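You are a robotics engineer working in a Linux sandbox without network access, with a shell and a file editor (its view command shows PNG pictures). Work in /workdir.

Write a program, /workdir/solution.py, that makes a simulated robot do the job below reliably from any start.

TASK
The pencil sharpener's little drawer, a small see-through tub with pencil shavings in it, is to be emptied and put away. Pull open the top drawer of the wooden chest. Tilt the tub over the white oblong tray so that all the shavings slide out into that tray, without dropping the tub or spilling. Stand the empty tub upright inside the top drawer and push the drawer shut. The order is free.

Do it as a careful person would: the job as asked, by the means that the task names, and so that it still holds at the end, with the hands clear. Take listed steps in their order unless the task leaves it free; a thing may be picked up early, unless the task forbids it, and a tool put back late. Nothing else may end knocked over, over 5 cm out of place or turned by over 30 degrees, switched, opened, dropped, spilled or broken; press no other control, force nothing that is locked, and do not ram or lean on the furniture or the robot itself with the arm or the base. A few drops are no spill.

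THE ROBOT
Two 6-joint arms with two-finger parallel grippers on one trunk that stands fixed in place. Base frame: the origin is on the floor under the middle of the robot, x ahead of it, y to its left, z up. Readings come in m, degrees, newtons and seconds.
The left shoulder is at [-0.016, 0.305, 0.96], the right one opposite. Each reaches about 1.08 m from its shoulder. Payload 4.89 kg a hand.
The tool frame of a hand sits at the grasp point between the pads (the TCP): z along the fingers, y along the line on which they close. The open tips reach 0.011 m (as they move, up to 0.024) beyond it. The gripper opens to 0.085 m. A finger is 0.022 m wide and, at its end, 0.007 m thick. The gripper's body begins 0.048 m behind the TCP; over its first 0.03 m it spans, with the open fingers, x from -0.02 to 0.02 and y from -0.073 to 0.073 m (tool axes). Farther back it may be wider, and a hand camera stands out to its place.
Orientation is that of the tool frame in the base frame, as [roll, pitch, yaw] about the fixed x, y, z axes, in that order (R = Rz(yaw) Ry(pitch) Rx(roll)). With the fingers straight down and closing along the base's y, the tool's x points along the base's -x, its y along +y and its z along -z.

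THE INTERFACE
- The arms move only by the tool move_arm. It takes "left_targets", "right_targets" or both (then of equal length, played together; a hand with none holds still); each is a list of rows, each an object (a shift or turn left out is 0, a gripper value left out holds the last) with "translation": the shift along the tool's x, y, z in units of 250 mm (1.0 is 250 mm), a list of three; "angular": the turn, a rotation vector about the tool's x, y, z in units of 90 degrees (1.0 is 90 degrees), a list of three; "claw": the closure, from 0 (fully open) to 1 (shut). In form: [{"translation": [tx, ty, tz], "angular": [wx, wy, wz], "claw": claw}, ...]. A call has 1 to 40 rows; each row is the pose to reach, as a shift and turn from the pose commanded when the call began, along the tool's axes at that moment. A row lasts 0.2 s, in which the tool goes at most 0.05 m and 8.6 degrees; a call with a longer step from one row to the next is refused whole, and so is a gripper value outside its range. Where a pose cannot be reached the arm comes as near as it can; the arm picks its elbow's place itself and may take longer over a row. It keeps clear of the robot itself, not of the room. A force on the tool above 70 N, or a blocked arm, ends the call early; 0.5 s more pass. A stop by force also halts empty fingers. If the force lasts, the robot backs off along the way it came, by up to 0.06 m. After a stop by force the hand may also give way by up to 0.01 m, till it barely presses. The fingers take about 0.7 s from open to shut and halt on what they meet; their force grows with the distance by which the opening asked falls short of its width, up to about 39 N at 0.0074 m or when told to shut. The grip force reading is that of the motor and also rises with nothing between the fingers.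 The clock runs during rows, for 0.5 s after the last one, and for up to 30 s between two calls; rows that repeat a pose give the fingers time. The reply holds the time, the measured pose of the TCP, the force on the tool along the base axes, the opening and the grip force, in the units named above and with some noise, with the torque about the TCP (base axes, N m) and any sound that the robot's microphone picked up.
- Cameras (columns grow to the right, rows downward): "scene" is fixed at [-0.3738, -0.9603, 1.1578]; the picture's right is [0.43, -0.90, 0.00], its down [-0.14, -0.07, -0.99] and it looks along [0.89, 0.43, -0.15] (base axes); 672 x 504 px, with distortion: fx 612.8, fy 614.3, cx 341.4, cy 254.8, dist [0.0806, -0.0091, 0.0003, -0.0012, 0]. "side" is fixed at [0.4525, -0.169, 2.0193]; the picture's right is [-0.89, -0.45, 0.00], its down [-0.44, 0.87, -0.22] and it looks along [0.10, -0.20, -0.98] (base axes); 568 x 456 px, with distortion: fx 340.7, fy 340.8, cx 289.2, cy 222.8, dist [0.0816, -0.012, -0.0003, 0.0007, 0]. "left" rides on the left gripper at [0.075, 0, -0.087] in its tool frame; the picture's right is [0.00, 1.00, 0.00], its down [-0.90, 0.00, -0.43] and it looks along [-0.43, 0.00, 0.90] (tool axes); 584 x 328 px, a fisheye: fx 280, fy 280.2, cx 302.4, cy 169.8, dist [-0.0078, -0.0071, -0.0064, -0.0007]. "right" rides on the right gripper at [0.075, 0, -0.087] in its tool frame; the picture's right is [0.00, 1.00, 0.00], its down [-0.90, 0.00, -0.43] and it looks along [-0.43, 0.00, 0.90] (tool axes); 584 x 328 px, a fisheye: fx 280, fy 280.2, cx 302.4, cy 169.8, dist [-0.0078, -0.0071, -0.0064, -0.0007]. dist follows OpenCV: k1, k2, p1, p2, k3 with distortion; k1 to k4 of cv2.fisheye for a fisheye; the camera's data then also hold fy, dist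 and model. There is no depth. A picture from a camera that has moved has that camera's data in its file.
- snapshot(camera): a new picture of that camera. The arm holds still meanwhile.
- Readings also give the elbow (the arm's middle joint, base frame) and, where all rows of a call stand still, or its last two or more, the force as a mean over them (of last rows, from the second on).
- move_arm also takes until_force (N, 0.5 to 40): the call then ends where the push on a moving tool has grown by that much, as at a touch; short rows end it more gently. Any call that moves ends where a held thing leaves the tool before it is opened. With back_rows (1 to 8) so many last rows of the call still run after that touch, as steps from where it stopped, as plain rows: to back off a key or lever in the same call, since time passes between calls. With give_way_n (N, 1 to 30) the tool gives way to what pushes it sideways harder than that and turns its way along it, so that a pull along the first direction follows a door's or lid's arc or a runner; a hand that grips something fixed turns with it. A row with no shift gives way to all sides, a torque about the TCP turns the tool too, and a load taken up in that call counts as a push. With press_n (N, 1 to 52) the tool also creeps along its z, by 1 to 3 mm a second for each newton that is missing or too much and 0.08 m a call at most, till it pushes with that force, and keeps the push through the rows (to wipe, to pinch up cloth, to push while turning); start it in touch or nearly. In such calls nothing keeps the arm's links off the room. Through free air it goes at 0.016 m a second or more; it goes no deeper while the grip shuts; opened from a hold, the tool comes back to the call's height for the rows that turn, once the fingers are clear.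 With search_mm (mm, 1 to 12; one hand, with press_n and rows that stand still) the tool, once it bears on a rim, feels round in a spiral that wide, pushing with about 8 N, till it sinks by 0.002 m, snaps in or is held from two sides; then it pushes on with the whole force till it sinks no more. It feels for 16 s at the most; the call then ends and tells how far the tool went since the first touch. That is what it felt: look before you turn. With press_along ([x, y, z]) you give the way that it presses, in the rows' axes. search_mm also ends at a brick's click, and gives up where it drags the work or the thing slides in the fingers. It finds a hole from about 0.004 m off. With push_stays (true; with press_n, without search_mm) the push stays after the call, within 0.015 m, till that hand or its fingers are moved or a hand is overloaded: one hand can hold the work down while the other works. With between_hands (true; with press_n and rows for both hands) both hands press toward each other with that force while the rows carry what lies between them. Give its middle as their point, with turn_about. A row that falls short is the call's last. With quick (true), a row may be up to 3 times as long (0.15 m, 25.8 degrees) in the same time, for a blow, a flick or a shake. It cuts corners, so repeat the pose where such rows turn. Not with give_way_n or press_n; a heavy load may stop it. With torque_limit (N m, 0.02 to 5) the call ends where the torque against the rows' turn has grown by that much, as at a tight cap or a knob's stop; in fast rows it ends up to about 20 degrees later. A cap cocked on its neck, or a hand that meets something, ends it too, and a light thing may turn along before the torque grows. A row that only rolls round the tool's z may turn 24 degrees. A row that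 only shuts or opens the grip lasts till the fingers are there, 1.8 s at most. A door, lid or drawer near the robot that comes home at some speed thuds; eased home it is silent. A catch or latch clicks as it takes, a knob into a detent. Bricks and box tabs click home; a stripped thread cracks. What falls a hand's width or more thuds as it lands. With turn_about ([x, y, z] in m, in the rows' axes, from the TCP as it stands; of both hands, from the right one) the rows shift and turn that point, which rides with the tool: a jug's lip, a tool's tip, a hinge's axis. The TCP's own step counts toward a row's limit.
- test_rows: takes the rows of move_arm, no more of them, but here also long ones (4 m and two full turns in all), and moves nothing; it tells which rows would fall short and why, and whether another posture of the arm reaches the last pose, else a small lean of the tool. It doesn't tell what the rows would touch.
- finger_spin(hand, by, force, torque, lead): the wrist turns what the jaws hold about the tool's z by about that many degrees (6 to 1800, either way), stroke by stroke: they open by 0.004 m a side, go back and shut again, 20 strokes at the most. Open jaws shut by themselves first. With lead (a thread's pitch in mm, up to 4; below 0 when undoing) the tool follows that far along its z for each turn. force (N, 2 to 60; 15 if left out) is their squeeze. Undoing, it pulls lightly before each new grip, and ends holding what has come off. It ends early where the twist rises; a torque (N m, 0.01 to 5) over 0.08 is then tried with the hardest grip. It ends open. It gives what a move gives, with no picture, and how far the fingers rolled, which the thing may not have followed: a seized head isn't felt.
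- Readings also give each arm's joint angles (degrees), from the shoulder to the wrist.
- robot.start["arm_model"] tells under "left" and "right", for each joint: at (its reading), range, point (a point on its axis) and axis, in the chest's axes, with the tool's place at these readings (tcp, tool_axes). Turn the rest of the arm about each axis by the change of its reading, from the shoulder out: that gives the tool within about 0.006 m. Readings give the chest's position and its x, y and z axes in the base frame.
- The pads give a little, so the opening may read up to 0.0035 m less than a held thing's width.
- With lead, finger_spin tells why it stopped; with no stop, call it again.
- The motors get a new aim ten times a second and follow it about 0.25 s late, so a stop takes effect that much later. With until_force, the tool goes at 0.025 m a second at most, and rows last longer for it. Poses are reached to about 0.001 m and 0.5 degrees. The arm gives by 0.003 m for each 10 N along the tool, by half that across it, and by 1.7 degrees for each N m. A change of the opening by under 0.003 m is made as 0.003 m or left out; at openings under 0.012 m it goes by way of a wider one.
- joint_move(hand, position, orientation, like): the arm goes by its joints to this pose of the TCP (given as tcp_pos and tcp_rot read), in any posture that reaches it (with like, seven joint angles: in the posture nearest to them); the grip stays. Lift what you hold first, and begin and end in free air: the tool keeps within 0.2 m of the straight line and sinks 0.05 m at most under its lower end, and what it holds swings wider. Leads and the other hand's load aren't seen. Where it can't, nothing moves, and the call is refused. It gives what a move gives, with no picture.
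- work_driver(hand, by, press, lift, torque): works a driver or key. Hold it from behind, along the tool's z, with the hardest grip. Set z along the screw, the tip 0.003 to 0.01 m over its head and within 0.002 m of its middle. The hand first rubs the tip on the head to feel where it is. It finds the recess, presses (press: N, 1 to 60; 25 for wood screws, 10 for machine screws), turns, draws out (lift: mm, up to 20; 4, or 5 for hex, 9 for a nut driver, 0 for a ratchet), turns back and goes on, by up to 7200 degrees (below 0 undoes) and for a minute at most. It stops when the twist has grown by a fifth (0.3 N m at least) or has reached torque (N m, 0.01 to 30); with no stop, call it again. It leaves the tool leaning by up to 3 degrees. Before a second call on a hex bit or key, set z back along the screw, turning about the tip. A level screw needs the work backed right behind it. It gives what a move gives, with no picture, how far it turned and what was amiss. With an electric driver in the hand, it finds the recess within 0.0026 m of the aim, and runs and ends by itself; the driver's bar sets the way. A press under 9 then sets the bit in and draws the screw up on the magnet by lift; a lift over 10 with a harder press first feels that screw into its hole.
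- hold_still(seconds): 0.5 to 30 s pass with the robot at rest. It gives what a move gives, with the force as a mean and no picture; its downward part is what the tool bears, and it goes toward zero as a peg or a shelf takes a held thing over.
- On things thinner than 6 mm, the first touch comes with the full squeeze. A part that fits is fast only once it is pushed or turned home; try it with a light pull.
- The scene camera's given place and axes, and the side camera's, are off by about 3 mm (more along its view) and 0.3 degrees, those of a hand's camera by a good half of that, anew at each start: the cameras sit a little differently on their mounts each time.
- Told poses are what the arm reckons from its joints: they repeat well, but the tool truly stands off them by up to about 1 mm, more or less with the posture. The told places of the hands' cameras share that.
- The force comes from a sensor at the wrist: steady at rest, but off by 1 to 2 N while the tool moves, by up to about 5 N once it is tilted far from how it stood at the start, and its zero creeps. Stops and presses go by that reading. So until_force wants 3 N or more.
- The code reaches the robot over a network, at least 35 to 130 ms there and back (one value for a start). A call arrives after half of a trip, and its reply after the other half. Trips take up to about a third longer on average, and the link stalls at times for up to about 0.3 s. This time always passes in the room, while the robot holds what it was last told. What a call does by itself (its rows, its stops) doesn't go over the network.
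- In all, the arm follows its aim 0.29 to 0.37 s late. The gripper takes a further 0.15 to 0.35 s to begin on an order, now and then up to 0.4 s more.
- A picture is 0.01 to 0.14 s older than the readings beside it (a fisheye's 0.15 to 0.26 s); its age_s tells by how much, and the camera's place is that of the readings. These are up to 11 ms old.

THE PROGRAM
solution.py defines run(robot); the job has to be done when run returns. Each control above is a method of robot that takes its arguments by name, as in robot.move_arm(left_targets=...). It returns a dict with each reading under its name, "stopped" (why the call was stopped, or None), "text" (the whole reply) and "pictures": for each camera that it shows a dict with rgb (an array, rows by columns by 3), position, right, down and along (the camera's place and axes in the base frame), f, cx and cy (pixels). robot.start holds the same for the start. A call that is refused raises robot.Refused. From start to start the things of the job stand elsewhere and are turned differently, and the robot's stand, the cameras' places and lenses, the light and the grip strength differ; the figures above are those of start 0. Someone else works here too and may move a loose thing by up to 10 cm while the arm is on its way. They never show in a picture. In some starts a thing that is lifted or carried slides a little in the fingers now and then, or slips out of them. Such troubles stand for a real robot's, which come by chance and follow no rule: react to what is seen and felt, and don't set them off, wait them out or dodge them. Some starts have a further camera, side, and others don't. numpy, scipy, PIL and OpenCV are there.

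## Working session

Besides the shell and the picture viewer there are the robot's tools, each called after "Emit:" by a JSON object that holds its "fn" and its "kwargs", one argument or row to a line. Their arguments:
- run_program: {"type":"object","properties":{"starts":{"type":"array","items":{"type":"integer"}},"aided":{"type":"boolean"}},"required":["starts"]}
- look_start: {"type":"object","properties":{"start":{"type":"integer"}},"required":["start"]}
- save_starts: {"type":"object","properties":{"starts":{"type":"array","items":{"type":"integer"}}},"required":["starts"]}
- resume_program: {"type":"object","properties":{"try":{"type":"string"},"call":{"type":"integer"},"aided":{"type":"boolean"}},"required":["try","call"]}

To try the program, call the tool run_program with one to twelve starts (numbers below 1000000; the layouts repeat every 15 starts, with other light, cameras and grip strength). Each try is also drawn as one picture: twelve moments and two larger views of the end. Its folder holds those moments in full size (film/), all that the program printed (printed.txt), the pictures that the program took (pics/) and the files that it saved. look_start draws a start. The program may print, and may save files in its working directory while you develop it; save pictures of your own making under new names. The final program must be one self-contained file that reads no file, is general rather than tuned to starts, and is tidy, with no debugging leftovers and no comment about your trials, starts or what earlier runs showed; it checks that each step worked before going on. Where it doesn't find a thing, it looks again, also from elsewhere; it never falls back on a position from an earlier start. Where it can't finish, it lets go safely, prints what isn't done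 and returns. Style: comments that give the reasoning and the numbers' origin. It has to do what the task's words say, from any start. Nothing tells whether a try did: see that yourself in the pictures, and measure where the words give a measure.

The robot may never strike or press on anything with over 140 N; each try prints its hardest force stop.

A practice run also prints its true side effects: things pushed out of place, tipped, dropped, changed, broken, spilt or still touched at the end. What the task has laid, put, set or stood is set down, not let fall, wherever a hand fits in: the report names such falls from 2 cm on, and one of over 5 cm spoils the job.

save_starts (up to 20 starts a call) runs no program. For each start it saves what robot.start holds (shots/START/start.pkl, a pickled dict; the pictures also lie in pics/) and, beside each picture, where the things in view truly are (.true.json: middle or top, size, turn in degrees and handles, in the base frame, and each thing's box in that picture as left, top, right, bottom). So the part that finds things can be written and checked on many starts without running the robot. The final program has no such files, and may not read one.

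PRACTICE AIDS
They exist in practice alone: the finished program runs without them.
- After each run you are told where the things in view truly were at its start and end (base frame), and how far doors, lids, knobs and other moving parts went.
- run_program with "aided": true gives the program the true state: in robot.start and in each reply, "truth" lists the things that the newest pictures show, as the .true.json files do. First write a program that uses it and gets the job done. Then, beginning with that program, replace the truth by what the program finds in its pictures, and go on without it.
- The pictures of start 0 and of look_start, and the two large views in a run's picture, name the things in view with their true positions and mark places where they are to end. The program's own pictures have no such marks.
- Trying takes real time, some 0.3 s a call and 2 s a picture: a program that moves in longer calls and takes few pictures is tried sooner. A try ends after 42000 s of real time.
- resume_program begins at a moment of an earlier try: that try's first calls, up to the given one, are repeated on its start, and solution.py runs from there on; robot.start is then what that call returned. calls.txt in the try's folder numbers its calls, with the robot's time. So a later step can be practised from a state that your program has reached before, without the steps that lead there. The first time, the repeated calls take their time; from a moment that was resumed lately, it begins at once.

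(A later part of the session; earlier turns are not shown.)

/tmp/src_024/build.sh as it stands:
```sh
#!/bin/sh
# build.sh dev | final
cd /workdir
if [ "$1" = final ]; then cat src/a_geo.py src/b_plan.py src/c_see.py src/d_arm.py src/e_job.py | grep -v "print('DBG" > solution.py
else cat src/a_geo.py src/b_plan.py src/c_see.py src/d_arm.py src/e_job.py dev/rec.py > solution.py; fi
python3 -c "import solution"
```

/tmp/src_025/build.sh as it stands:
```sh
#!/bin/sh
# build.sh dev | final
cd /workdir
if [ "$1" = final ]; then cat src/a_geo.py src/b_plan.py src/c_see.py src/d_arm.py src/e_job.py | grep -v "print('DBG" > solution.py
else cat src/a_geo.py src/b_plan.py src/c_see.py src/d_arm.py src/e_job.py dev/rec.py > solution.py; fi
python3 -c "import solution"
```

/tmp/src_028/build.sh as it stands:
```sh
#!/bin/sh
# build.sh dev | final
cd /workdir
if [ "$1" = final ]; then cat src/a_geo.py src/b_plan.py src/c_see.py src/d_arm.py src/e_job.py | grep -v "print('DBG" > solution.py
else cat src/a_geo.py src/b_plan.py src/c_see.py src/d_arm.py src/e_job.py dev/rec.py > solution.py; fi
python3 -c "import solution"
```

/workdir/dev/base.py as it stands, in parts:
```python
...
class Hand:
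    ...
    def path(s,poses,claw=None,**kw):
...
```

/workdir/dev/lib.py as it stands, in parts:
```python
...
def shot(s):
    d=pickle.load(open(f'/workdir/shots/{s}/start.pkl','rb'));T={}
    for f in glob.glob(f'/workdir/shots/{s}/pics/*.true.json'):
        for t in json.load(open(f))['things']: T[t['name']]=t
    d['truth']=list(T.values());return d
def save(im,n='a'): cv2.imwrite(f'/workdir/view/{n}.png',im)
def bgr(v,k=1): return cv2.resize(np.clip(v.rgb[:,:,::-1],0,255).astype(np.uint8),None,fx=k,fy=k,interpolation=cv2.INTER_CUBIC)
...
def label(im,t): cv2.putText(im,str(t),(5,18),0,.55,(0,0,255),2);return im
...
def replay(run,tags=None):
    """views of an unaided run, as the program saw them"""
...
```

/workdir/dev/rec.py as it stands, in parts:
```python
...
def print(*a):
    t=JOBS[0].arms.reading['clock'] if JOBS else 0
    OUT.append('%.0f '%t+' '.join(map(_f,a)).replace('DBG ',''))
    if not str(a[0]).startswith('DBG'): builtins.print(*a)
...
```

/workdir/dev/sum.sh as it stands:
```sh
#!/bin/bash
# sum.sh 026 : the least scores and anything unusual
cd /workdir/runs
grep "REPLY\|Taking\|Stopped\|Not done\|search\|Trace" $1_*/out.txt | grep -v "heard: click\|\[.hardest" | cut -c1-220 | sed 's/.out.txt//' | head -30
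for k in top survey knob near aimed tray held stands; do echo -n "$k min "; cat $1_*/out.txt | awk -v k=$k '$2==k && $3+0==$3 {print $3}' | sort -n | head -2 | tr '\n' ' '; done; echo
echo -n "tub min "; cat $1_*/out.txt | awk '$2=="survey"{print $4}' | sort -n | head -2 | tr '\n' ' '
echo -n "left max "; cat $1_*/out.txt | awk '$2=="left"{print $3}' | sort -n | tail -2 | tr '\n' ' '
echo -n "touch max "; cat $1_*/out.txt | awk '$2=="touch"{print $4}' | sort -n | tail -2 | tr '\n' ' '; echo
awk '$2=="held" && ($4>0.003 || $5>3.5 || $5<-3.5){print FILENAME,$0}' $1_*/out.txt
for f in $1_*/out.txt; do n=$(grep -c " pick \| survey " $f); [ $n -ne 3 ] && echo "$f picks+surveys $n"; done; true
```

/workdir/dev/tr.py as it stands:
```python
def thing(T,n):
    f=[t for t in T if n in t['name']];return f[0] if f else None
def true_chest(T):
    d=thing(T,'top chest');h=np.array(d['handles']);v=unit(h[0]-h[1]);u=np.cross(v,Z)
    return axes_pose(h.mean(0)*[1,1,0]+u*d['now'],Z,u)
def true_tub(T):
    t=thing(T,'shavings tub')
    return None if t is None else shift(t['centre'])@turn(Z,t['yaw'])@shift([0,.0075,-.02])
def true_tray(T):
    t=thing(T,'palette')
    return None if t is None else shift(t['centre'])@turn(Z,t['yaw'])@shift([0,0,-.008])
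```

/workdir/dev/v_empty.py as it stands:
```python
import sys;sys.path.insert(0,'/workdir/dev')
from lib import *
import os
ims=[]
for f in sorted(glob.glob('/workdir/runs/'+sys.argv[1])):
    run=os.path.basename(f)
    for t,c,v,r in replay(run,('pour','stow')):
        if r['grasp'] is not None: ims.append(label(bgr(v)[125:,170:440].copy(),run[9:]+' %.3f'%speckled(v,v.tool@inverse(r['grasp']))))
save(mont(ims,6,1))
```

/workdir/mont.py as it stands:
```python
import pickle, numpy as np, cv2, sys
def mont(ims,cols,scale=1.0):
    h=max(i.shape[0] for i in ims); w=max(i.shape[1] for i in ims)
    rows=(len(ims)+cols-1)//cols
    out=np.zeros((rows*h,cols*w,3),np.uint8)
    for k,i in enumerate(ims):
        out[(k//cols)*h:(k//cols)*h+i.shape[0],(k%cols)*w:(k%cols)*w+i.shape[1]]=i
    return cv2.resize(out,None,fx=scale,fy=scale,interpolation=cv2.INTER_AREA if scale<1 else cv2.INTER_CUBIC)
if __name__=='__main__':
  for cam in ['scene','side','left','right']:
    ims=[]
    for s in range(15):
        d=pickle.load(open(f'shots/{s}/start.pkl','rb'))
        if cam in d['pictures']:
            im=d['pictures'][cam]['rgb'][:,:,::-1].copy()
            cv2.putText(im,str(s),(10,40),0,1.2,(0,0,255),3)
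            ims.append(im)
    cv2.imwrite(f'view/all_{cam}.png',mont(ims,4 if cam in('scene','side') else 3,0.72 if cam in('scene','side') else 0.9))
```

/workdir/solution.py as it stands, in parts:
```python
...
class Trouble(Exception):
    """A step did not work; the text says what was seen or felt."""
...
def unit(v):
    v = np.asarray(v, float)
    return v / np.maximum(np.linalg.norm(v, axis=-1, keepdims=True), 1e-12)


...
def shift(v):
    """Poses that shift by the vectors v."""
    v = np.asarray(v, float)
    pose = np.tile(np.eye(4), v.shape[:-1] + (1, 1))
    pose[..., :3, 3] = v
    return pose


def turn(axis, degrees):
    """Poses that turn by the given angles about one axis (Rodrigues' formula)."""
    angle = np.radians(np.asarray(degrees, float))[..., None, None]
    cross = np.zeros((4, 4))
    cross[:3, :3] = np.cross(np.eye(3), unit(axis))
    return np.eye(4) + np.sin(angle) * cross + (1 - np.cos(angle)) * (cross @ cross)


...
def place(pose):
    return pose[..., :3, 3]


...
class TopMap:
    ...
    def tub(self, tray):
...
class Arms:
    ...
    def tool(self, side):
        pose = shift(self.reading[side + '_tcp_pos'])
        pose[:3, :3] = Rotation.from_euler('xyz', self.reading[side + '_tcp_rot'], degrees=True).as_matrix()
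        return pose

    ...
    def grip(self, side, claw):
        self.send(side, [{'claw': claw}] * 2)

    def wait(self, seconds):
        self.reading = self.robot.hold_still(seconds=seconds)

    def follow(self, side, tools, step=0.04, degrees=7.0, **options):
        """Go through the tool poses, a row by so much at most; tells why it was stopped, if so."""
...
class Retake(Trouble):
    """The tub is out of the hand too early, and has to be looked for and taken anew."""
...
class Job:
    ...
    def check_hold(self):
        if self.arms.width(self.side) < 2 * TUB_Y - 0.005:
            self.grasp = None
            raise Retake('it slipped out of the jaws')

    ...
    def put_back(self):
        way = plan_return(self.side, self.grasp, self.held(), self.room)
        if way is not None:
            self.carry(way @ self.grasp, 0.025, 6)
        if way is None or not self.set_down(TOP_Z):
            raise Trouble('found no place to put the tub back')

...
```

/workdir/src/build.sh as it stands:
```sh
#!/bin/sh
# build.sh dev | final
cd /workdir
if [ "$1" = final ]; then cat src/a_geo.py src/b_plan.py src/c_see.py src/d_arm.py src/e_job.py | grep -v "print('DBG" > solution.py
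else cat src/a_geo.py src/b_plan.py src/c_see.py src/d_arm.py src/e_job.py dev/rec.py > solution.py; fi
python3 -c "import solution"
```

Emit:
{"fn": "run_program", "kwargs": {
  "starts": [2000,3001,4017,5123,6249,7312,8473,9554,10686,21700,32837,43919]
}}

```text
start 2000: the program ran to its end; ended at 141 s after 57 calls; force stops 0; side effects: none; picture: runs/029_start2000/film.png
truly, at the start (base frame, m): top chest drawer middle [0.923, 0.1, 0.734], slid to 0.0 (shut 0.0, open 0.343); shavings tub middle [0.82, -0.24, 0.86], turned -156.0 degrees; palette tray middle [0.96, 0.015, 0.848], turned 15.0 degrees
truly, at the end (base frame, m): top chest drawer middle [0.923, 0.1, 0.734], slid to 0.0 (shut 0.0, open 0.343); shavings tub middle [0.966, 0.015, 0.737], turned -180.0 degrees; palette tray middle [0.96, 0.015, 0.848], turned 15.0 degrees
truly, parts that move: top chest drawer slides from 0 (shut) to 343 (open) mm: 0 at the start, 0 to 297.5 on the way, 0 at the end; second chest drawer slides from 0 (shut) to 343 (open) mm: 0 at the start, 0 to 0 on the way, 0 at the end; third chest drawer slides from 0 (shut) to 343 (open) mm: -0 at the start, -0 to -0 on the way, -0 at the end; pencil tin lid turns from 0 (shut) to 104 (open) degrees: 104 at the start, 104 to 104 on the way, 104 at the end
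The tub is emptied and stands in the shut drawer.

start 3001: the program ran to its end; ended at 168 s after 61 calls; force stops 0; side effects: none; picture: runs/029_start3001/film.png
truly, at the start (base frame, m): top chest drawer middle [0.923, 0.1, 0.734], slid to 0.0 (shut 0.0, open 0.343); shavings tub middle [0.849, -0.213, 0.86], turned 56.0 degrees; palette tray middle [0.86, 0.0, 0.848], turned 76.0 degrees
truly, at the end (base frame, m): top chest drawer middle [0.923, 0.1, 0.734], slid to 0.0 (shut 0.0, open 0.343); shavings tub middle [1.001, 0.242, 0.737], turned 60.0 degrees; palette tray middle [0.86, 0.0, 0.848], turned 76.0 degrees
truly, parts that move: top chest drawer slides from 0 (shut) to 343 (open) mm: 0 at the start, 0 to 296.7 on the way, 0 at the end; second chest drawer slides from 0 (shut) to 343 (open) mm: 0 at the start, 0 to 0 on the way, 0 at the end; third chest drawer slides from 0 (shut) to 343 (open) mm: -0 at the start, -0 to -0 on the way, -0 at the end
The tub is emptied and stands in the shut drawer.

start 4017: the program ran to its end; ended at 155 s after 59 calls; force stops 0; side effects: none; picture: runs/029_start4017/film.png
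truly, at the start (base frame, m): top chest drawer middle [0.823, 0.1, 0.734], slid to 0.0 (shut 0.0, open 0.343); shavings tub middle [0.79, -0.069, 0.86], turned 61.0 degrees; palette tray middle [0.972, -0.147, 0.848], turned 104.0 degrees
truly, at the end (base frame, m): top chest drawer middle [0.823, 0.1, 0.734], slid to -0.0 (shut 0.0, open 0.343); shavings tub middle [0.873, 0.032, 0.737], turned 60.0 degrees; palette tray middle [0.972, -0.147, 0.848], turned 104.0 degrees
truly, parts that move: top chest drawer slides from 0 (shut) to 343 (open) mm: 0 at the start, 0 to 300 on the way, -0 at the end; second chest drawer slides from 0 (shut) to 343 (open) mm: 0 at the start, 0 to 0 on the way, 0 at the end; third chest drawer slides from 0 (shut) to 343 (open) mm: -0 at the start, -0 to -0 on the way, -0 at the end
The tub is emptied and stands in the shut drawer.

start 5123: the program ran to its end; ended at 153 s after 59 calls; force stops 0; side effects: none; picture: runs/029_start5123/film.png
truly, at the start (base frame, m): top chest drawer middle [0.923, 0.15, 0.734], slid to 0.0 (shut 0.0, open 0.343); shavings tub middle [0.796, -0.074, 0.86], turned 179.0 degrees; palette tray middle [0.932, -0.048, 0.848], turned -85.0 degrees
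truly, at the end (base frame, m): top chest drawer middle [0.923, 0.15, 0.734], slid to -0.0 (shut 0.0, open 0.343); shavings tub middle [0.9, 0.395, 0.737], turned -165.0 degrees; palette tray middle [0.932, -0.048, 0.848], turned -85.0 degrees
truly, parts that move: top chest drawer slides from 0 (shut) to 343 (open) mm: 0 at the start, 0 to 295.7 on the way, -0 at the end; second chest drawer slides from 0 (shut) to 343 (open) mm: 0 at the start, 0 to 0 on the way, 0 at the end; third chest drawer slides from 0 (shut) to 343 (open) mm: -0 at the start, -0 to -0 on the way, -0 at the end
The tub is emptied and stands in the shut drawer.

start 6249: the program ran to its end; ended at 153 s after 58 calls; force stops 0; side effects: none; picture: runs/029_start6249/film.png
truly, at the start (base frame, m): top chest drawer middle [0.724, -0.582, 0.734], slid to 0.0 (shut 0.0, open 0.343); shavings tub middle [0.572, -0.791, 0.86], turned -34.0 degrees; palette tray middle [0.815, -0.718, 0.848], turned -1.0 degrees
truly, at the end (base frame, m): top chest drawer middle [0.724, -0.582, 0.734], slid to 0.0 (shut 0.0, open 0.343); shavings tub middle [0.691, -0.646, 0.737], turned 0.0 degrees; palette tray middle [0.815, -0.718, 0.848], turned -1.0 degrees
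truly, parts that move: top chest drawer slides from 0 (shut) to 343 (open) mm: 0 at the start, 0 to 239.3 on the way, 0 at the end; second chest drawer slides from 0 (shut) to 343 (open) mm: 0 at the start, 0 to 0 on the way, 0 at the end; third chest drawer slides from 0 (shut) to 343 (open) mm: -0 at the start, -0 to -0 on the way, -0 at the end
The tub is emptied and stands in the shut drawer.

start 7312: the program ran to its end; ended at 143 s after 56 calls; force stops 0; side effects: none; picture: runs/029_start7312/film.png
truly, at the start (base frame, m): top chest drawer middle [0.823, 0.1, 0.734], slid to 0.0 (shut 0.0, open 0.343); shavings tub middle [1.029, -0.252, 0.86], turned 13.0 degrees; palette tray middle [0.9, 0.043, 0.848], turned 50.0 degrees
truly, at the end (base frame, m): top chest drawer middle [0.823, 0.1, 0.734], slid to -0.0 (shut 0.0, open 0.343); shavings tub middle [0.803, 0.347, 0.737], turned 105.0 degrees; palette tray middle [0.9, 0.043, 0.848], turned 50.0 degrees
truly, parts that move: top chest drawer slides from 0 (shut) to 343 (open) mm: 0 at the start, 0 to 296.2 on the way, -0 at the end; second chest drawer slides from 0 (shut) to 343 (open) mm: 0 at the start, 0 to 0 on the way, 0 at the end; third chest drawer slides from 0 (shut) to 343 (open) mm: -0 at the start, -0 to -0 on the way, -0 at the end
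The tub is emptied and stands in the shut drawer.

start 8473: the program ran to its end; ended at 147 s after 59 calls; force stops 0; side effects: none; picture: runs/029_start8473/film.png
truly, at the start (base frame, m): top chest drawer middle [0.823, 0.1, 0.734], slid to 0.0 (shut 0.0, open 0.343); shavings tub middle [0.801, -0.136, 0.86], turned 176.0 degrees; palette tray middle [0.949, 0.045, 0.848], turned -37.0 degrees
truly, at the end (base frame, m): top chest drawer middle [0.823, 0.1, 0.734], slid to -0.0 (shut 0.0, open 0.343); shavings tub middle [0.794, 0.38, 0.737], turned -165.0 degrees; palette tray middle [0.949, 0.045, 0.848], turned -37.0 degrees
truly, parts that move: top chest drawer slides from 0 (shut) to 343 (open) mm: 0 at the start, 0 to 289.7 on the way, -0 at the end; second chest drawer slides from 0 (shut) to 343 (open) mm: 0 at the start, 0 to 0 on the way, 0 at the end; third chest drawer slides from 0 (shut) to 343 (open) mm: -0 at the start, -0 to -0 on the way, -0 at the end
The tub is emptied and stands in the shut drawer.

start 9554: the program ran to its end; ended at 158 s after 58 calls; force stops 0; side effects: none; picture: runs/029_start9554/film.png
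truly, at the start (base frame, m): top chest drawer middle [0.15, -0.973, 0.734], slid to 0.0 (shut 0.0, open 0.343); shavings tub middle [0.057, -0.866, 0.86], turned 101.0 degrees; palette tray middle [0.154, -1.128, 0.848], turned 86.0 degrees
truly, at the end (base frame, m): top chest drawer middle [0.15, -0.973, 0.734], slid to 0.0 (shut 0.0, open 0.343); shavings tub middle [0.32, -0.947, 0.737], turned -90.0 degrees; palette tray middle [0.154, -1.128, 0.848], turned 86.0 degrees
truly, parts that move: top chest drawer slides from 0 (shut) to 343 (open) mm: 0 at the start, 0 to 215.8 on the way, 0 at the end; second chest drawer slides from 0 (shut) to 343 (open) mm: 0 at the start, 0 to 0 on the way, 0 at the end; third chest drawer slides from 0 (shut) to 343 (open) mm: -0 at the start, -0 to -0 on the way, -0 at the end
The tub is emptied and stands in the shut drawer.

start 10686: the program ran to its end; ended at 158 s after 60 calls; force stops 0; side effects: none; picture: runs/029_start10686/film.png
truly, at the start (base frame, m): top chest drawer middle [0.873, 0.1, 0.734], slid to 0.0 (shut 0.0, open 0.343); shavings tub middle [0.894, -0.104, 0.86], turned -121.0 degrees; palette tray middle [0.893, 0.075, 0.848], turned -158.0 degrees
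truly, at the end (base frame, m): top chest drawer middle [0.873, 0.1, 0.734], slid to 0.0 (shut 0.0, open 0.343); shavings tub middle [0.918, 0.012, 0.737], turned -135.0 degrees; palette tray middle [0.893, 0.075, 0.848], turned -158.0 degrees
truly, parts that move: top chest drawer slides from 0 (shut) to 343 (open) mm: 0 at the start, 0 to 299.5 on the way, 0 at the end; second chest drawer slides from 0 (shut) to 343 (open) mm: 0 at the start, 0 to 0 on the way, 0 at the end; third chest drawer slides from 0 (shut) to 343 (open) mm: -0 at the start, -0 to -0 on the way, -0 at the end
The tub is emptied and stands in the shut drawer.

start 21700: the program ran to its end; ended at 156 s after 59 calls; force stops 0; side effects: none; picture: runs/029_start21700/film.png
truly, at the start (base frame, m): top chest drawer middle [0.923, 0.15, 0.734], slid to 0.0 (shut 0.0, open 0.343); shavings tub middle [1.015, -0.133, 0.86], turned 18.0 degrees; palette tray middle [0.924, 0.064, 0.848], turned -171.0 degrees
truly, at the end (base frame, m): top chest drawer middle [0.923, 0.15, 0.734], slid to 0.0 (shut 0.0, open 0.343); shavings tub middle [0.901, 0.39, 0.737], turned 107.0 degrees; palette tray middle [0.924, 0.064, 0.848], turned -171.0 degrees
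truly, parts that move: top chest drawer slides from 0 (shut) to 343 (open) mm: 0 at the start, 0 to 300.2 on the way, 0 at the end; second chest drawer slides from 0 (shut) to 343 (open) mm: 0 at the start, 0 to 0 on the way, 0 at the end; third chest drawer slides from 0 (shut) to 343 (open) mm: -0 at the start, -0 to -0 on the way, -0 at the end
The tub is emptied and stands in the shut drawer.

start 32837: the program ran to its end; ended at 155 s after 59 calls; force stops 0; side effects: none; picture: runs/029_start32837/film.png
truly, at the start (base frame, m): top chest drawer middle [0.923, 0.15, 0.734], slid to 0.0 (shut 0.0, open 0.343); shavings tub middle [1.051, -0.148, 0.86], turned 28.0 degrees; palette tray middle [0.882, 0.118, 0.848], turned 110.0 degrees
truly, at the end (base frame, m): top chest drawer middle [0.923, 0.15, 0.734], slid to 0.0 (shut 0.0, open 0.343); shavings tub middle [0.902, 0.392, 0.737], turned 105.0 degrees; palette tray middle [0.882, 0.118, 0.848], turned 110.0 degrees
truly, parts that move: top chest drawer slides from 0 (shut) to 343 (open) mm: 0 at the start, 0 to 296.5 on the way, 0 at the end; second chest drawer slides from 0 (shut) to 343 (open) mm: 0 at the start, 0 to 0 on the way, 0 at the end; third chest drawer slides from 0 (shut) to 343 (open) mm: -0 at the start, -0 to -0 on the way, -0 at the end
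The tub is emptied and stands in the shut drawer.

start 43919: the program ran to its end; ended at 154 s after 58 calls; force stops 0; side effects: none; picture: runs/029_start43919/film.png
truly, at the start (base frame, m): top chest drawer middle [0.15, -0.973, 0.734], slid to 0.0 (shut 0.0, open 0.343); shavings tub middle [0.057, -0.866, 0.86], turned 101.0 degrees; palette tray middle [0.154, -1.128, 0.848], turned 86.0 degrees
truly, at the end (base frame, m): top chest drawer middle [0.15, -0.973, 0.734], slid to 0.0 (shut 0.0, open 0.343); shavings tub middle [0.32, -0.936, 0.737], turned -105.0 degrees; palette tray middle [0.154, -1.128, 0.848], turned 86.0 degrees
truly, parts that move: top chest drawer slides from 0 (shut) to 343 (open) mm: 0 at the start, 0 to 218.7 on the way, 0 at the end; second chest drawer slides from 0 (shut) to 343 (open) mm: 0 at the start, 0 to 0 on the way, 0 at the end; third chest drawer slides from 0 (shut) to 343 (open) mm: -0 at the start, -0 to -0 on the way, -0 at the end
The tub is emptied and stands in the shut drawer.
```

```bash
cd /workdir; dev/sum.sh 029; python3 dev/v_empty.py '029*'; grep -h "blocked" runs/02[1-8]*/out.txt | cut -c1-600; grep -h "Stopped" runs/02[1-8]*/out.txt
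```

```text
top min 0.287 0.312 survey min 0.745 0.756 knob min 0.496 0.499 near min 0.578 0.598 aimed min 0.793 0.801 tray min 0.684 0.780 held min 0.832 0.866 stands min 0.474 0.478 
tub min 0.349 0.356 left max 0.0028 0.0079 touch max 0.0010 0.0012 
029_start2000/out.txt 100 held 0.949 0.0032 0.468 0.076
029_start6249/out.txt 90 held 0.832 0.0011 -3.897 0.076
104 REPLY right 0.076 ['the right forearm leant on something, up to 80 N', 'hardest press of base, trunk or arm so far: 79 N', 'stops so far: 1', 'stopped in row 13 (right hand): the arm was blocked (forearm on something outside); the commanded pose is now the measured one']
120 Stopped: the right arm stopped: it fell short by 0.352 m and 21 degrees
101 Stopped: found no way to put the tub back
109 Stopped: found no free way for the right arm
102 Stopped: found no free way for the right arm
88 Stopped: found no way to put the tub back
113 Stopped: found no free way for the right arm
```

View /workdir/view/a.png

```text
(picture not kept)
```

```bash
cd /workdir; python3 - <<'E'
import sys;sys.path.insert(0,'dev')
from lib import *
L={}
for s in range(15):
    d=shot(s);t={x['name']:x for x in d['truth']}
    print(s,list(t)[:3], {k:v for k,v in t.get('palette tray',{}).items() if k!='box'})
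E
```

```text
0 ['top chest drawer', 'shavings tub', 'palette tray'] {'name': 'palette tray', 'centre': [0.815, -0.707, 0.848], 'size': [0.2, 0.14, 0.016], 'yaw': -67.0, 'tilt': 0, 'foot_top_z': [0.84, 0.856]}
1 ['top chest drawer', 'shavings tub', 'palette tray'] {'name': 'palette tray', 'centre': [0.86, 0.0, 0.848], 'size': [0.2, 0.14, 0.016], 'yaw': 76.0, 'tilt': 0, 'foot_top_z': [0.84, 0.856]}
2 ['top chest drawer', 'shavings tub', 'palette tray'] {'name': 'palette tray', 'centre': [0.882, 0.118, 0.848], 'size': [0.2, 0.14, 0.016], 'yaw': 110.0, 'tilt': 0, 'foot_top_z': [0.84, 0.856]}
3 ['top chest drawer', 'shavings tub', 'palette tray'] {'name': 'palette tray', 'centre': [0.872, -0.201, 0.848], 'size': [0.2, 0.14, 0.016], 'yaw': -13.0, 'tilt': 0, 'foot_top_z': [0.84, 0.856]}
4 ['top chest drawer', 'shavings tub', 'palette tray'] {'name': 'palette tray', 'centre': [1.044, 0.045, 0.848], 'size': [0.2, 0.14, 0.016], 'yaw': 84.0, 'tilt': 0, 'foot_top_z': [0.84, 0.856]}
5 ['top chest drawer', 'shavings tub', 'palette tray'] {'name': 'palette tray', 'centre': [0.96, 0.015, 0.848], 'size': [0.2, 0.14, 0.016], 'yaw': 15.0, 'tilt': 0, 'foot_top_z': [0.84, 0.856]}
6 ['top chest drawer', 'shavings tub', 'palette tray'] {'name': 'palette tray', 'centre': [0.893, 0.075, 0.848], 'size': [0.2, 0.14, 0.016], 'yaw': -158.0, 'tilt': 0, 'foot_top_z': [0.84, 0.856]}
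7 ['top chest drawer', 'shavings tub', 'palette tray'] {'name': 'palette tray', 'centre': [0.9, 0.043, 0.848], 'size': [0.2, 0.14, 0.016], 'yaw': 50.0, 'tilt': 0, 'foot_top_z': [0.84, 0.856]}
8 ['top chest drawer', 'shavings tub', 'palette tray'] {'name': 'palette tray', 'centre': [0.932, -0.048, 0.848], 'size': [0.2, 0.14, 0.016], 'yaw': -85.0, 'tilt': 0, 'foot_top_z': [0.84, 0.856]}
9 ['top chest drawer', 'shavings tub', 'palette tray'] {'name': 'palette tray', 'centre': [0.815, -0.718, 0.848], 'size': [0.2, 0.14, 0.016], 'yaw': -1.0, 'tilt': 0, 'foot_top_z': [0.84, 0.856]}
10 ['top chest drawer', 'shavings tub', 'palette tray'] {'name': 'palette tray', 'centre': [0.924, 0.064, 0.848], 'size': [0.2, 0.14, 0.016], 'yaw': -171.0, 'tilt': 0, 'foot_top_z': [0.84, 0.856]}
11 ['top chest drawer', 'shavings tub', 'palette tray'] {'name': 'palette tray', 'centre': [0.958, 0.036, 0.848], 'size': [0.2, 0.14, 0.016], 'yaw': 55.0, 'tilt': 0, 'foot_top_z': [0.84, 0.856]}
12 ['top chest drawer', 'shavings tub', 'palette tray'] {'name': 'palette tray', 'centre': [0.972, -0.147, 0.848], 'size': [0.2, 0.14, 0.016], 'yaw': 104.0, 'tilt': 0, 'foot_top_z': [0.84, 0.856]}
13 ['top chest drawer', 'shavings tub', 'palette tray'] {'name': 'palette tray', 'centre': [0.949, 0.045, 0.848], 'size': [0.2, 0.14, 0.016], 'yaw': -37.0, 'tilt': 0, 'foot_top_z': [0.84, 0.856]}
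14 ['top chest drawer', 'shavings tub', 'palette tray'] {'name': 'palette tray', 'centre': [0.154, -1.128, 0.848], 'size': [0.2, 0.14, 0.016], 'yaw': 86.0, 'tilt': 0, 'foot_top_z': [0.84, 0.856]}
```

```bash
cd /workdir; cat > dev/fault.py <<'E'


# ---- DEV FAULTS (aided runs only; truth is used only to pick the fault)
YAWS=[-67,76,110,-13,84,15,-158,50,-85,-1,-171,55,104,-37,86]
_run2=run
def run(robot):
    y=[t['yaw'] for t in robot.start['truth'] if t['name']=='palette tray'][0]
    fault=FAULTS[YAWS.index(int(round(y)))];print('FAULT',fault)
    done=[]
    def once():
        if done: return False
        done.append(1);return True
    def drop(job):
        a=job.arms;a.grip(job.side,0);a.wait(0.5);a.follow(job.side,shift(0.02*Z)@a.tool(job.side));a.grip(job.side,1);job.check_hold()
    def wrap(name,before=None,after=None):
        f=getattr(Job,name)
        def g(job,*a,**k):
            if before and once(): before(job)
            r=f(job,*a,**k)
            if after and once(): after(job)
            return r
        setattr(Job,name,g)
    def back(job):
        job.put_back();raise Retake('test')
    def quit(job): raise Trouble('test')
    def off(d,ang):
        def f(job): job.room.tub=shift(d*unit(place(job.room.tub)-place(job.room.tray)))@job.room.tub@turn(Z,ang)
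        return f
    if fault=='drop_lift': wrap('pour',before=drop)
    if fault=='drop_tray': wrap('reach_tray',after=drop)
    if fault=='drop_60': wrap('still_aimed',after=drop)
    if fault=='drop_empty': wrap('stow',before=drop)
    if fault=='drop_drawer': wrap('set_down',before=drop)
    if fault=='back_tray': wrap('reach_tray',after=back)
    if fault=='back_stow': wrap('set_down',before=back)
    if fault=='quit_60': wrap('still_aimed',after=quit)
    if fault=='quit_knob': wrap('release_knob',before=quit)
    if fault=='off8': wrap('take_tub',before=off(.07,40))
    if fault=='off2': wrap('take_tub',before=off(.025,15))
    if fault=='drop_half':
        f=Job.carry
        def g(job,tools,*a,**k):
            if np.ndim(tools)==3 and len(tools)==31 and once():
                f(job,tools[:16],*a,**k);drop(job)
            return f(job,tools,*a,**k)
        Job.carry=g
    _run2(robot)
E
src/build.sh dev; cat dev/fault.py >> solution.py; echo "FAULTS={0:'drop_lift',1:'drop_tray',2:'back_tray',3:'drop_60',5:'drop_empty',6:'drop_drawer',7:'back_stow',8:'quit_60',9:'quit_knob',11:'off8',12:'off2',13:'drop_half'}" >> solution.py; python3 -c "import solution"
```

```text
(no output)
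```

Emit:
{"fn": "run_program", "kwargs": {
  "starts": [0,1,2,3,5,6,7,8,9,11,12,13],
  "aided": true
}}

```text
start 0: the program ran to its end; ended at 177 s after 75 calls; force stops 0; side effects: none; picture: runs/030_start0/film.png
truly, at the start (base frame, m): top chest drawer middle [0.724, -0.582, 0.734], slid to 0.0 (shut 0.0, open 0.343); shavings tub middle [0.523, -0.851, 0.86], turned 163.0 degrees; palette tray middle [0.815, -0.707, 0.848], turned -67.0 degrees
truly, at the end (base frame, m): top chest drawer middle [0.724, -0.582, 0.734], slid to -0.0 (shut 0.0, open 0.343); shavings tub middle [0.82, -0.48, 0.737], turned -30.0 degrees; palette tray middle [0.815, -0.707, 0.848], turned -67.0 degrees
truly, parts that move: top chest drawer slides from 0 (shut) to 343 (open) mm: 0 at the start, 0 to 239.4 on the way, -0 at the end; second chest drawer slides from 0 (shut) to 343 (open) mm: 0 at the start, 0 to 0 on the way, 0 at the end; third chest drawer slides from 0 (shut) to 343 (open) mm: -0 at the start, -0 to -0 on the way, -0 at the end; pencil tin lid turns from 0 (shut) to 104 (open) degrees: 104 at the start, 104 to 104 on the way, 104 at the end
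FAULT drop_lift
Taking the tub anew: it slipped out of the jaws
The tub is emptied and stands in the shut drawer.

start 1: the program ran to its end; ended at 137 s after 59 calls; force stops 0; side effects: none; picture: runs/030_start1/film.png
truly, at the start (base frame, m): top chest drawer middle [0.923, 0.1, 0.734], slid to 0.0 (shut 0.0, open 0.343); shavings tub middle [0.849, -0.213, 0.86], turned 56.0 degrees; palette tray middle [0.86, 0.0, 0.848], turned 76.0 degrees
truly, at the end (base frame, m): top chest drawer middle [0.626, 0.1, 0.734], slid to 0.2969 (shut 0.0, open 0.343); shavings tub middle [0.861, 0.026, 0.864], turned 51.0 degrees; palette tray middle [0.86, 0.0, 0.848], turned 76.0 degrees; top chest drawer inside top [0.684, 0.1, 0.717], turned -90.0 degrees
truly, parts that move: top chest drawer slides from 0 (shut) to 343 (open) mm: 0 at the start, 0 to 296.9 on the way, 296.9 at the end; second chest drawer slides from 0 (shut) to 343 (open) mm: 0 at the start, 0 to 0 on the way, 0 at the end; third chest drawer slides from 0 (shut) to 343 (open) mm: -0 at the start, -0 to -0 on the way, -0 at the end
FAULT drop_tray
Taking the tub anew: it slipped out of the jaws
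Stopped: found no tray, or no upright tub, on the chest
Not done: emptying the tub into the tray; standing it upright in the top drawer; pushing the drawer shut

start 2: the program ran to its end; ended at 199 s after 85 calls; force stops 0; side effects: none; picture: runs/030_start2/film.png
truly, at the start (base frame, m): top chest drawer middle [0.923, 0.15, 0.734], slid to 0.0 (shut 0.0, open 0.343); shavings tub middle [1.051, -0.148, 0.86], turned 28.0 degrees; palette tray middle [0.882, 0.118, 0.848], turned 110.0 degrees
truly, at the end (base frame, m): top chest drawer middle [0.923, 0.15, 0.734], slid to 0.0 (shut 0.0, open 0.343); shavings tub middle [0.905, 0.393, 0.737], turned 106.0 degrees; palette tray middle [0.882, 0.118, 0.848], turned 110.0 degrees
truly, parts that move: top chest drawer slides from 0 (shut) to 343 (open) mm: 0 at the start, 0 to 299.1 on the way, 0 at the end; second chest drawer slides from 0 (shut) to 343 (open) mm: 0 at the start, 0 to 0 on the way, 0 at the end; third chest drawer slides from 0 (shut) to 343 (open) mm: -0 at the start, -0 to -0 on the way, -0 at the end
FAULT back_tray
Taking the tub anew: test
The tub is emptied and stands in the shut drawer.

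start 3: the program ran to its end; ended at 167 s after 73 calls; force stops 0; side effects: none; picture: runs/030_start3/film.png
truly, at the start (base frame, m): top chest drawer middle [0.923, 0.1, 0.734], slid to 0.0 (shut 0.0, open 0.343); shavings tub middle [1.048, -0.094, 0.86], turned 104.0 degrees; palette tray middle [0.872, -0.201, 0.848], turned -13.0 degrees
truly, at the end (base frame, m): top chest drawer middle [0.623, 0.1, 0.734], slid to 0.3 (shut 0.0, open 0.343); shavings tub middle [0.981, -0.271, 0.87], turned 167.0 degrees; palette tray middle [0.872, -0.201, 0.848], turned -13.0 degrees; top chest drawer inside top [0.681, 0.1, 0.717], turned -90.0 degrees
truly, parts that move: top chest drawer slides from 0 (shut) to 343 (open) mm: 0 at the start, 0 to 300 on the way, 300 at the end; second chest drawer slides from 0 (shut) to 343 (open) mm: 0 at the start, 0 to 0 on the way, 0 at the end; third chest drawer slides from 0 (shut) to 343 (open) mm: -0 at the start, -0 to -0 on the way, -0 at the end; pencil tin lid turns from 0 (shut) to 104 (open) degrees: 104 at the start, 104 to 104 on the way, 104 at the end
FAULT drop_60
Taking the tub anew: it slipped out of the jaws
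Stopped: found no tray, or no upright tub, on the chest
Not done: emptying the tub into the tray; standing it upright in the top drawer; pushing the drawer shut

start 5: the program ran to its end; ended at 142 s after 64 calls; force stops 0; side effects: none; picture: runs/030_start5/film.png
truly, at the start (base frame, m): top chest drawer middle [0.923, 0.1, 0.734], slid to 0.0 (shut 0.0, open 0.343); shavings tub middle [0.82, -0.239, 0.86], turned -156.0 degrees; palette tray middle [0.96, 0.015, 0.848], turned 15.0 degrees
truly, at the end (base frame, m): top chest drawer middle [0.628, 0.1, 0.734], slid to 0.295 (shut 0.0, open 0.343); shavings tub middle [0.956, 0.057, 0.873], turned -157.0 degrees; palette tray middle [0.96, 0.015, 0.848], turned 15.0 degrees; top chest drawer inside top [0.686, 0.1, 0.717], turned -90.0 degrees
truly, parts that move: top chest drawer slides from 0 (shut) to 343 (open) mm: 0 at the start, 0 to 295 on the way, 295 at the end; second chest drawer slides from 0 (shut) to 343 (open) mm: 0 at the start, 0 to 0 on the way, 0 at the end; third chest drawer slides from 0 (shut) to 343 (open) mm: -0 at the start, -0 to -0 on the way, -0 at the end; pencil tin lid turns from 0 (shut) to 104 (open) degrees: 104 at the start, 104 to 104 on the way, 104 at the end
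FAULT drop_empty
Taking the tub anew: it slipped out of the jaws
Stopped: found no tray, or no upright tub, on the chest
Not done: standing it upright in the top drawer; pushing the drawer shut

start 6: the program ran to its end; ended at 154 s after 67 calls; force stops 0; side effects: shavings tub was dropped, not set down; picture: runs/030_start6/film.png
truly, at the start (base frame, m): top chest drawer middle [0.873, 0.1, 0.734], slid to 0.0 (shut 0.0, open 0.343); shavings tub middle [0.894, -0.104, 0.86], turned -121.0 degrees; palette tray middle [0.893, 0.075, 0.848], turned -158.0 degrees
truly, at the end (base frame, m): top chest drawer middle [0.574, 0.1, 0.734], slid to 0.2992 (shut 0.0, open 0.343); shavings tub middle [0.613, 0.047, 0.737], turned 178.0 degrees; palette tray middle [0.893, 0.075, 0.848], turned -158.0 degrees; top chest drawer inside top [0.632, 0.1, 0.717], turned -90.0 degrees
truly, parts that move: top chest drawer slides from 0 (shut) to 343 (open) mm: 0 at the start, 0 to 299.2 on the way, 299.2 at the end; second chest drawer slides from 0 (shut) to 343 (open) mm: 0 at the start, 0 to 0 on the way, 0 at the end; third chest drawer slides from 0 (shut) to 343 (open) mm: -0 at the start, -0 to -0 on the way, -0 at the end
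FAULT drop_drawer
Taking the tub anew: it slipped out of the jaws
Stopped: found no tray, or no upright tub, on the chest
Not done: standing it upright in the top drawer; pushing the drawer shut

start 7: the program ran to its end; ended at 213 s after 85 calls; force stops 0; side effects: none; picture: runs/030_start7/film.png
truly, at the start (base frame, m): top chest drawer middle [0.823, 0.1, 0.734], slid to 0.0 (shut 0.0, open 0.343); shavings tub middle [1.029, -0.252, 0.86], turned 13.0 degrees; palette tray middle [0.9, 0.043, 0.848], turned 50.0 degrees
truly, at the end (base frame, m): top chest drawer middle [0.823, 0.1, 0.734], slid to -0.0 (shut 0.0, open 0.343); shavings tub middle [0.811, 0.286, 0.737], turned 105.0 degrees; palette tray middle [0.9, 0.043, 0.848], turned 50.0 degrees
truly, parts that move: top chest drawer slides from 0 (shut) to 343 (open) mm: 0 at the start, 0 to 285 on the way, -0 at the end; second chest drawer slides from 0 (shut) to 343 (open) mm: 0 at the start, 0 to 0 on the way, 0 at the end; third chest drawer slides from 0 (shut) to 343 (open) mm: -0 at the start, -0 to -0 on the way, -0 at the end
FAULT back_stow
Taking the tub anew: test
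The tub is emptied and stands in the shut drawer.

start 8: the program ran to its end; ended at 104 s after 44 calls; force stops 0; side effects: none; picture: runs/030_start8/film.png
truly, at the start (base frame, m): top chest drawer middle [0.923, 0.15, 0.734], slid to 0.0 (shut 0.0, open 0.343); shavings tub middle [0.796, -0.074, 0.86], turned 179.0 degrees; palette tray middle [0.932, -0.048, 0.848], turned -85.0 degrees
truly, at the end (base frame, m): top chest drawer middle [0.623, 0.15, 0.734], slid to 0.2999 (shut 0.0, open 0.343); shavings tub middle [0.817, -0.123, 0.86], turned -151.0 degrees; palette tray middle [0.935, -0.047, 0.848], turned -84.0 degrees; top chest drawer inside top [0.681, 0.15, 0.717], turned -90.0 degrees
truly, parts that move: top chest drawer slides from 0 (shut) to 343 (open) mm: 0 at the start, 0 to 299.9 on the way, 299.9 at the end; second chest drawer slides from 0 (shut) to 343 (open) mm: 0 at the start, 0 to 0 on the way, 0 at the end; third chest drawer slides from 0 (shut) to 343 (open) mm: -0 at the start, -0 to -0 on the way, -0 at the end
FAULT quit_60
Stopped: test
Not done: emptying the tub into the tray; standing it upright in the top drawer; pushing the drawer shut

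start 9: the program ran to its end; ended at 40 s after 15 calls; force stops 0; side effects: none; picture: runs/030_start9/film.png
truly, at the start (base frame, m): top chest drawer middle [0.724, -0.582, 0.734], slid to 0.0 (shut 0.0, open 0.343); shavings tub middle [0.572, -0.791, 0.86], turned -34.0 degrees; palette tray middle [0.815, -0.718, 0.848], turned -1.0 degrees
truly, at the end (base frame, m): top chest drawer middle [0.557, -0.415, 0.734], slid to 0.2359 (shut 0.0, open 0.343); shavings tub middle [0.572, -0.791, 0.86], turned -34.0 degrees; palette tray middle [0.815, -0.718, 0.848], turned -1.0 degrees; top chest drawer inside top [0.598, -0.456, 0.717], turned -135.0 degrees
truly, parts that move: top chest drawer slides from 0 (shut) to 343 (open) mm: 0 at the start, 0 to 235.9 on the way, 235.9 at the end; second chest drawer slides from 0 (shut) to 343 (open) mm: 0 at the start, 0 to 0 on the way, 0 at the end; third chest drawer slides from 0 (shut) to 343 (open) mm: -0 at the start, -0 to -0 on the way, -0 at the end
FAULT quit_knob
Stopped: test
Not done: emptying the tub into the tray; standing it upright in the top drawer; pushing the drawer shut

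start 11: the program ran to its end; ended at 164 s after 65 calls; force stops 0; side effects: none; picture: runs/030_start11/film.png
truly, at the start (base frame, m): top chest drawer middle [0.973, 0.1, 0.734], slid to 0.0 (shut 0.0, open 0.343); shavings tub middle [0.899, -0.249, 0.86], turned 130.0 degrees; palette tray middle [0.958, 0.036, 0.848], turned 55.0 degrees
truly, at the end (base frame, m): top chest drawer middle [0.973, 0.1, 0.734], slid to 0.0003 (shut 0.0, open 0.343); shavings tub middle [0.965, 0.32, 0.737], turned -165.0 degrees; palette tray middle [0.958, 0.036, 0.848], turned 55.0 degrees
truly, parts that move: top chest drawer slides from 0 (shut) to 343 (open) mm: 0 at the start, 0 to 300 on the way, 0.3 at the end; second chest drawer slides from 0 (shut) to 343 (open) mm: 0 at the start, 0 to 0 on the way, 0 at the end; third chest drawer slides from 0 (shut) to 343 (open) mm: -0 at the start, -0 to -0 on the way, -0 at the end; pencil tin lid turns from 0 (shut) to 104 (open) degrees: 104 at the start, 104 to 104 on the way, 104 at the end
FAULT off8
The tub is emptied and stands in the shut drawer.

start 12: the program ran to its end; ended at 172 s after 65 calls; force stops 0; side effects: none; picture: runs/030_start12/film.png
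truly, at the start (base frame, m): top chest drawer middle [0.823, 0.1, 0.734], slid to 0.0 (shut 0.0, open 0.343); shavings tub middle [0.79, -0.069, 0.86], turned 61.0 degrees; palette tray middle [0.972, -0.147, 0.848], turned 104.0 degrees
truly, at the end (base frame, m): top chest drawer middle [0.823, 0.1, 0.734], slid to -0.0 (shut 0.0, open 0.343); shavings tub middle [0.873, 0.032, 0.737], turned 59.0 degrees; palette tray middle [0.972, -0.147, 0.848], turned 104.0 degrees
truly, parts that move: top chest drawer slides from 0 (shut) to 343 (open) mm: 0 at the start, 0 to 297.1 on the way, -0 at the end; second chest drawer slides from 0 (shut) to 343 (open) mm: 0 at the start, 0 to 0 on the way, 0 at the end; third chest drawer slides from 0 (shut) to 343 (open) mm: -0 at the start, -0 to -0 on the way, -0 at the end
FAULT off2
The tub is emptied and stands in the shut drawer.

start 13: the program ran to its end; ended at 195 s after 81 calls; force stops 0; side effects: none; picture: runs/030_start13/film.png
truly, at the start (base frame, m): top chest drawer middle [0.823, 0.1, 0.734], slid to 0.0 (shut 0.0, open 0.343); shavings tub middle [0.801, -0.136, 0.86], turned 176.0 degrees; palette tray middle [0.949, 0.045, 0.848], turned -37.0 degrees
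truly, at the end (base frame, m): top chest drawer middle [0.823, 0.1, 0.734], slid to 0.0004 (shut 0.0, open 0.343); shavings tub middle [0.824, 0.003, 0.737], turned -15.0 degrees; palette tray middle [0.949, 0.045, 0.848], turned -37.0 degrees
truly, parts that move: top chest drawer slides from 0 (shut) to 343 (open) mm: 0 at the start, 0 to 289.6 on the way, 0.4 at the end; second chest drawer slides from 0 (shut) to 343 (open) mm: 0 at the start, 0 to 0 on the way, 0 at the end; third chest drawer slides from 0 (shut) to 343 (open) mm: -0 at the start, -0 to -0 on the way, -0 at the end
FAULT drop_half
Taking the tub anew: it slipped out of the jaws
The tub is emptied and stands in the shut drawer.
```

```bash
cd /workdir; cut -c1-170 runs/030_start8/out.txt | tail -14; for s in 1 3 5 6; do echo == $s; grep -A30 Taking runs/030_start$s/out.txt | cut -c1-150; done; python3 - <<'E'
import sys;sys.path.insert(0,'dev')
from lib import *
ims=[]
for s in (1,3,5,6):
    L=list(replay(f'030_start{s}'))
    k=[i for i,l in enumerate(L) if l[0]=='work'][0]
    for t,c,v,r in L[k:k+3]: ims.append(label(bgr(v),f'{s} {t}'))
save(mont(ims,3,.9))
E
```

```text
39 opening felt 0.300 seen 0.300 0.679
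53 survey 0.900 0.354
53 pick 0.085 right -90.000 126.000
64 near 0.683 0.0029 1.056
69 at None 0.838 (0.0010 0.422)
71 grip 0.076 30.300
74 pour 0.088 140.000
78 held 0.951 0.0002 -0.697 0.076
78 tray 0.855 (0.0015 0.281)
82 aimed 0.923
82 held 0.966 0.0004 -1.152 0.076
85 Stopped: test
94 touch True 0.0002
104 Not done: emptying the tub into the tray; standing it upright in the top drawer; pushing the drawer shut
== 1
98 Taking the tub anew: it slipped out of the jaws
98 <<run_path>.HandView object at 0x7f5eea35ec30>
113 survey 0.703 0.0000
120 survey 0.852 0.0000
127 survey 0.868 0.0000
132 survey 0.825 0.0000
132 Stopped: found no tray, or no upright tub, on the chest
136 Not done: emptying the tub into the tray; standing it upright in the top drawer; pushing the drawer shut
== 3
93 Taking the tub anew: it slipped out of the jaws
93 <<run_path>.HandView object at 0x7fc4e10d72b0>
103 survey 0.715 0.250
103 pick 1.702 right 180.000 134.000
120 near 0.380 0.0029 2.393
126 at None 0.499 (0.0073 2.464)
128 grip 0.084 39.800
144 survey 0.664 0.0000
151 survey 0.730 0.0000
157 survey 0.742 0.230
163 survey 0.698 0.0000
163 Stopped: found no tray, or no upright tub, on the chest
167 Not done: emptying the tub into the tray; standing it upright in the top drawer; pushing the drawer shut
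== 5
101 Taking the tub anew: it slipped out of the jaws
101 <<run_path>.HandView object at 0x7fd1c69a9230>
110 survey 0.743 0.0000
116 survey 0.742 0.0000
127 survey 0.721 0.0000
138 survey 0.767 0.0000
138 Stopped: found no tray, or no upright tub, on the chest
142 Not done: standing it upright in the top drawer; pushing the drawer shut
== 6
116 Taking the tub anew: it slipped out of the jaws
116 <<run_path>.HandView object at 0x7fa60b967ba0>
126 survey 0.821 0.0000
133 survey 0.780 0.0000
140 survey 0.800 0.0000
150 survey 0.833 0.0000
150 Stopped: found no tray, or no upright tub, on the chest
154 Not done: standing it upright in the top drawer; pushing the drawer shut
```

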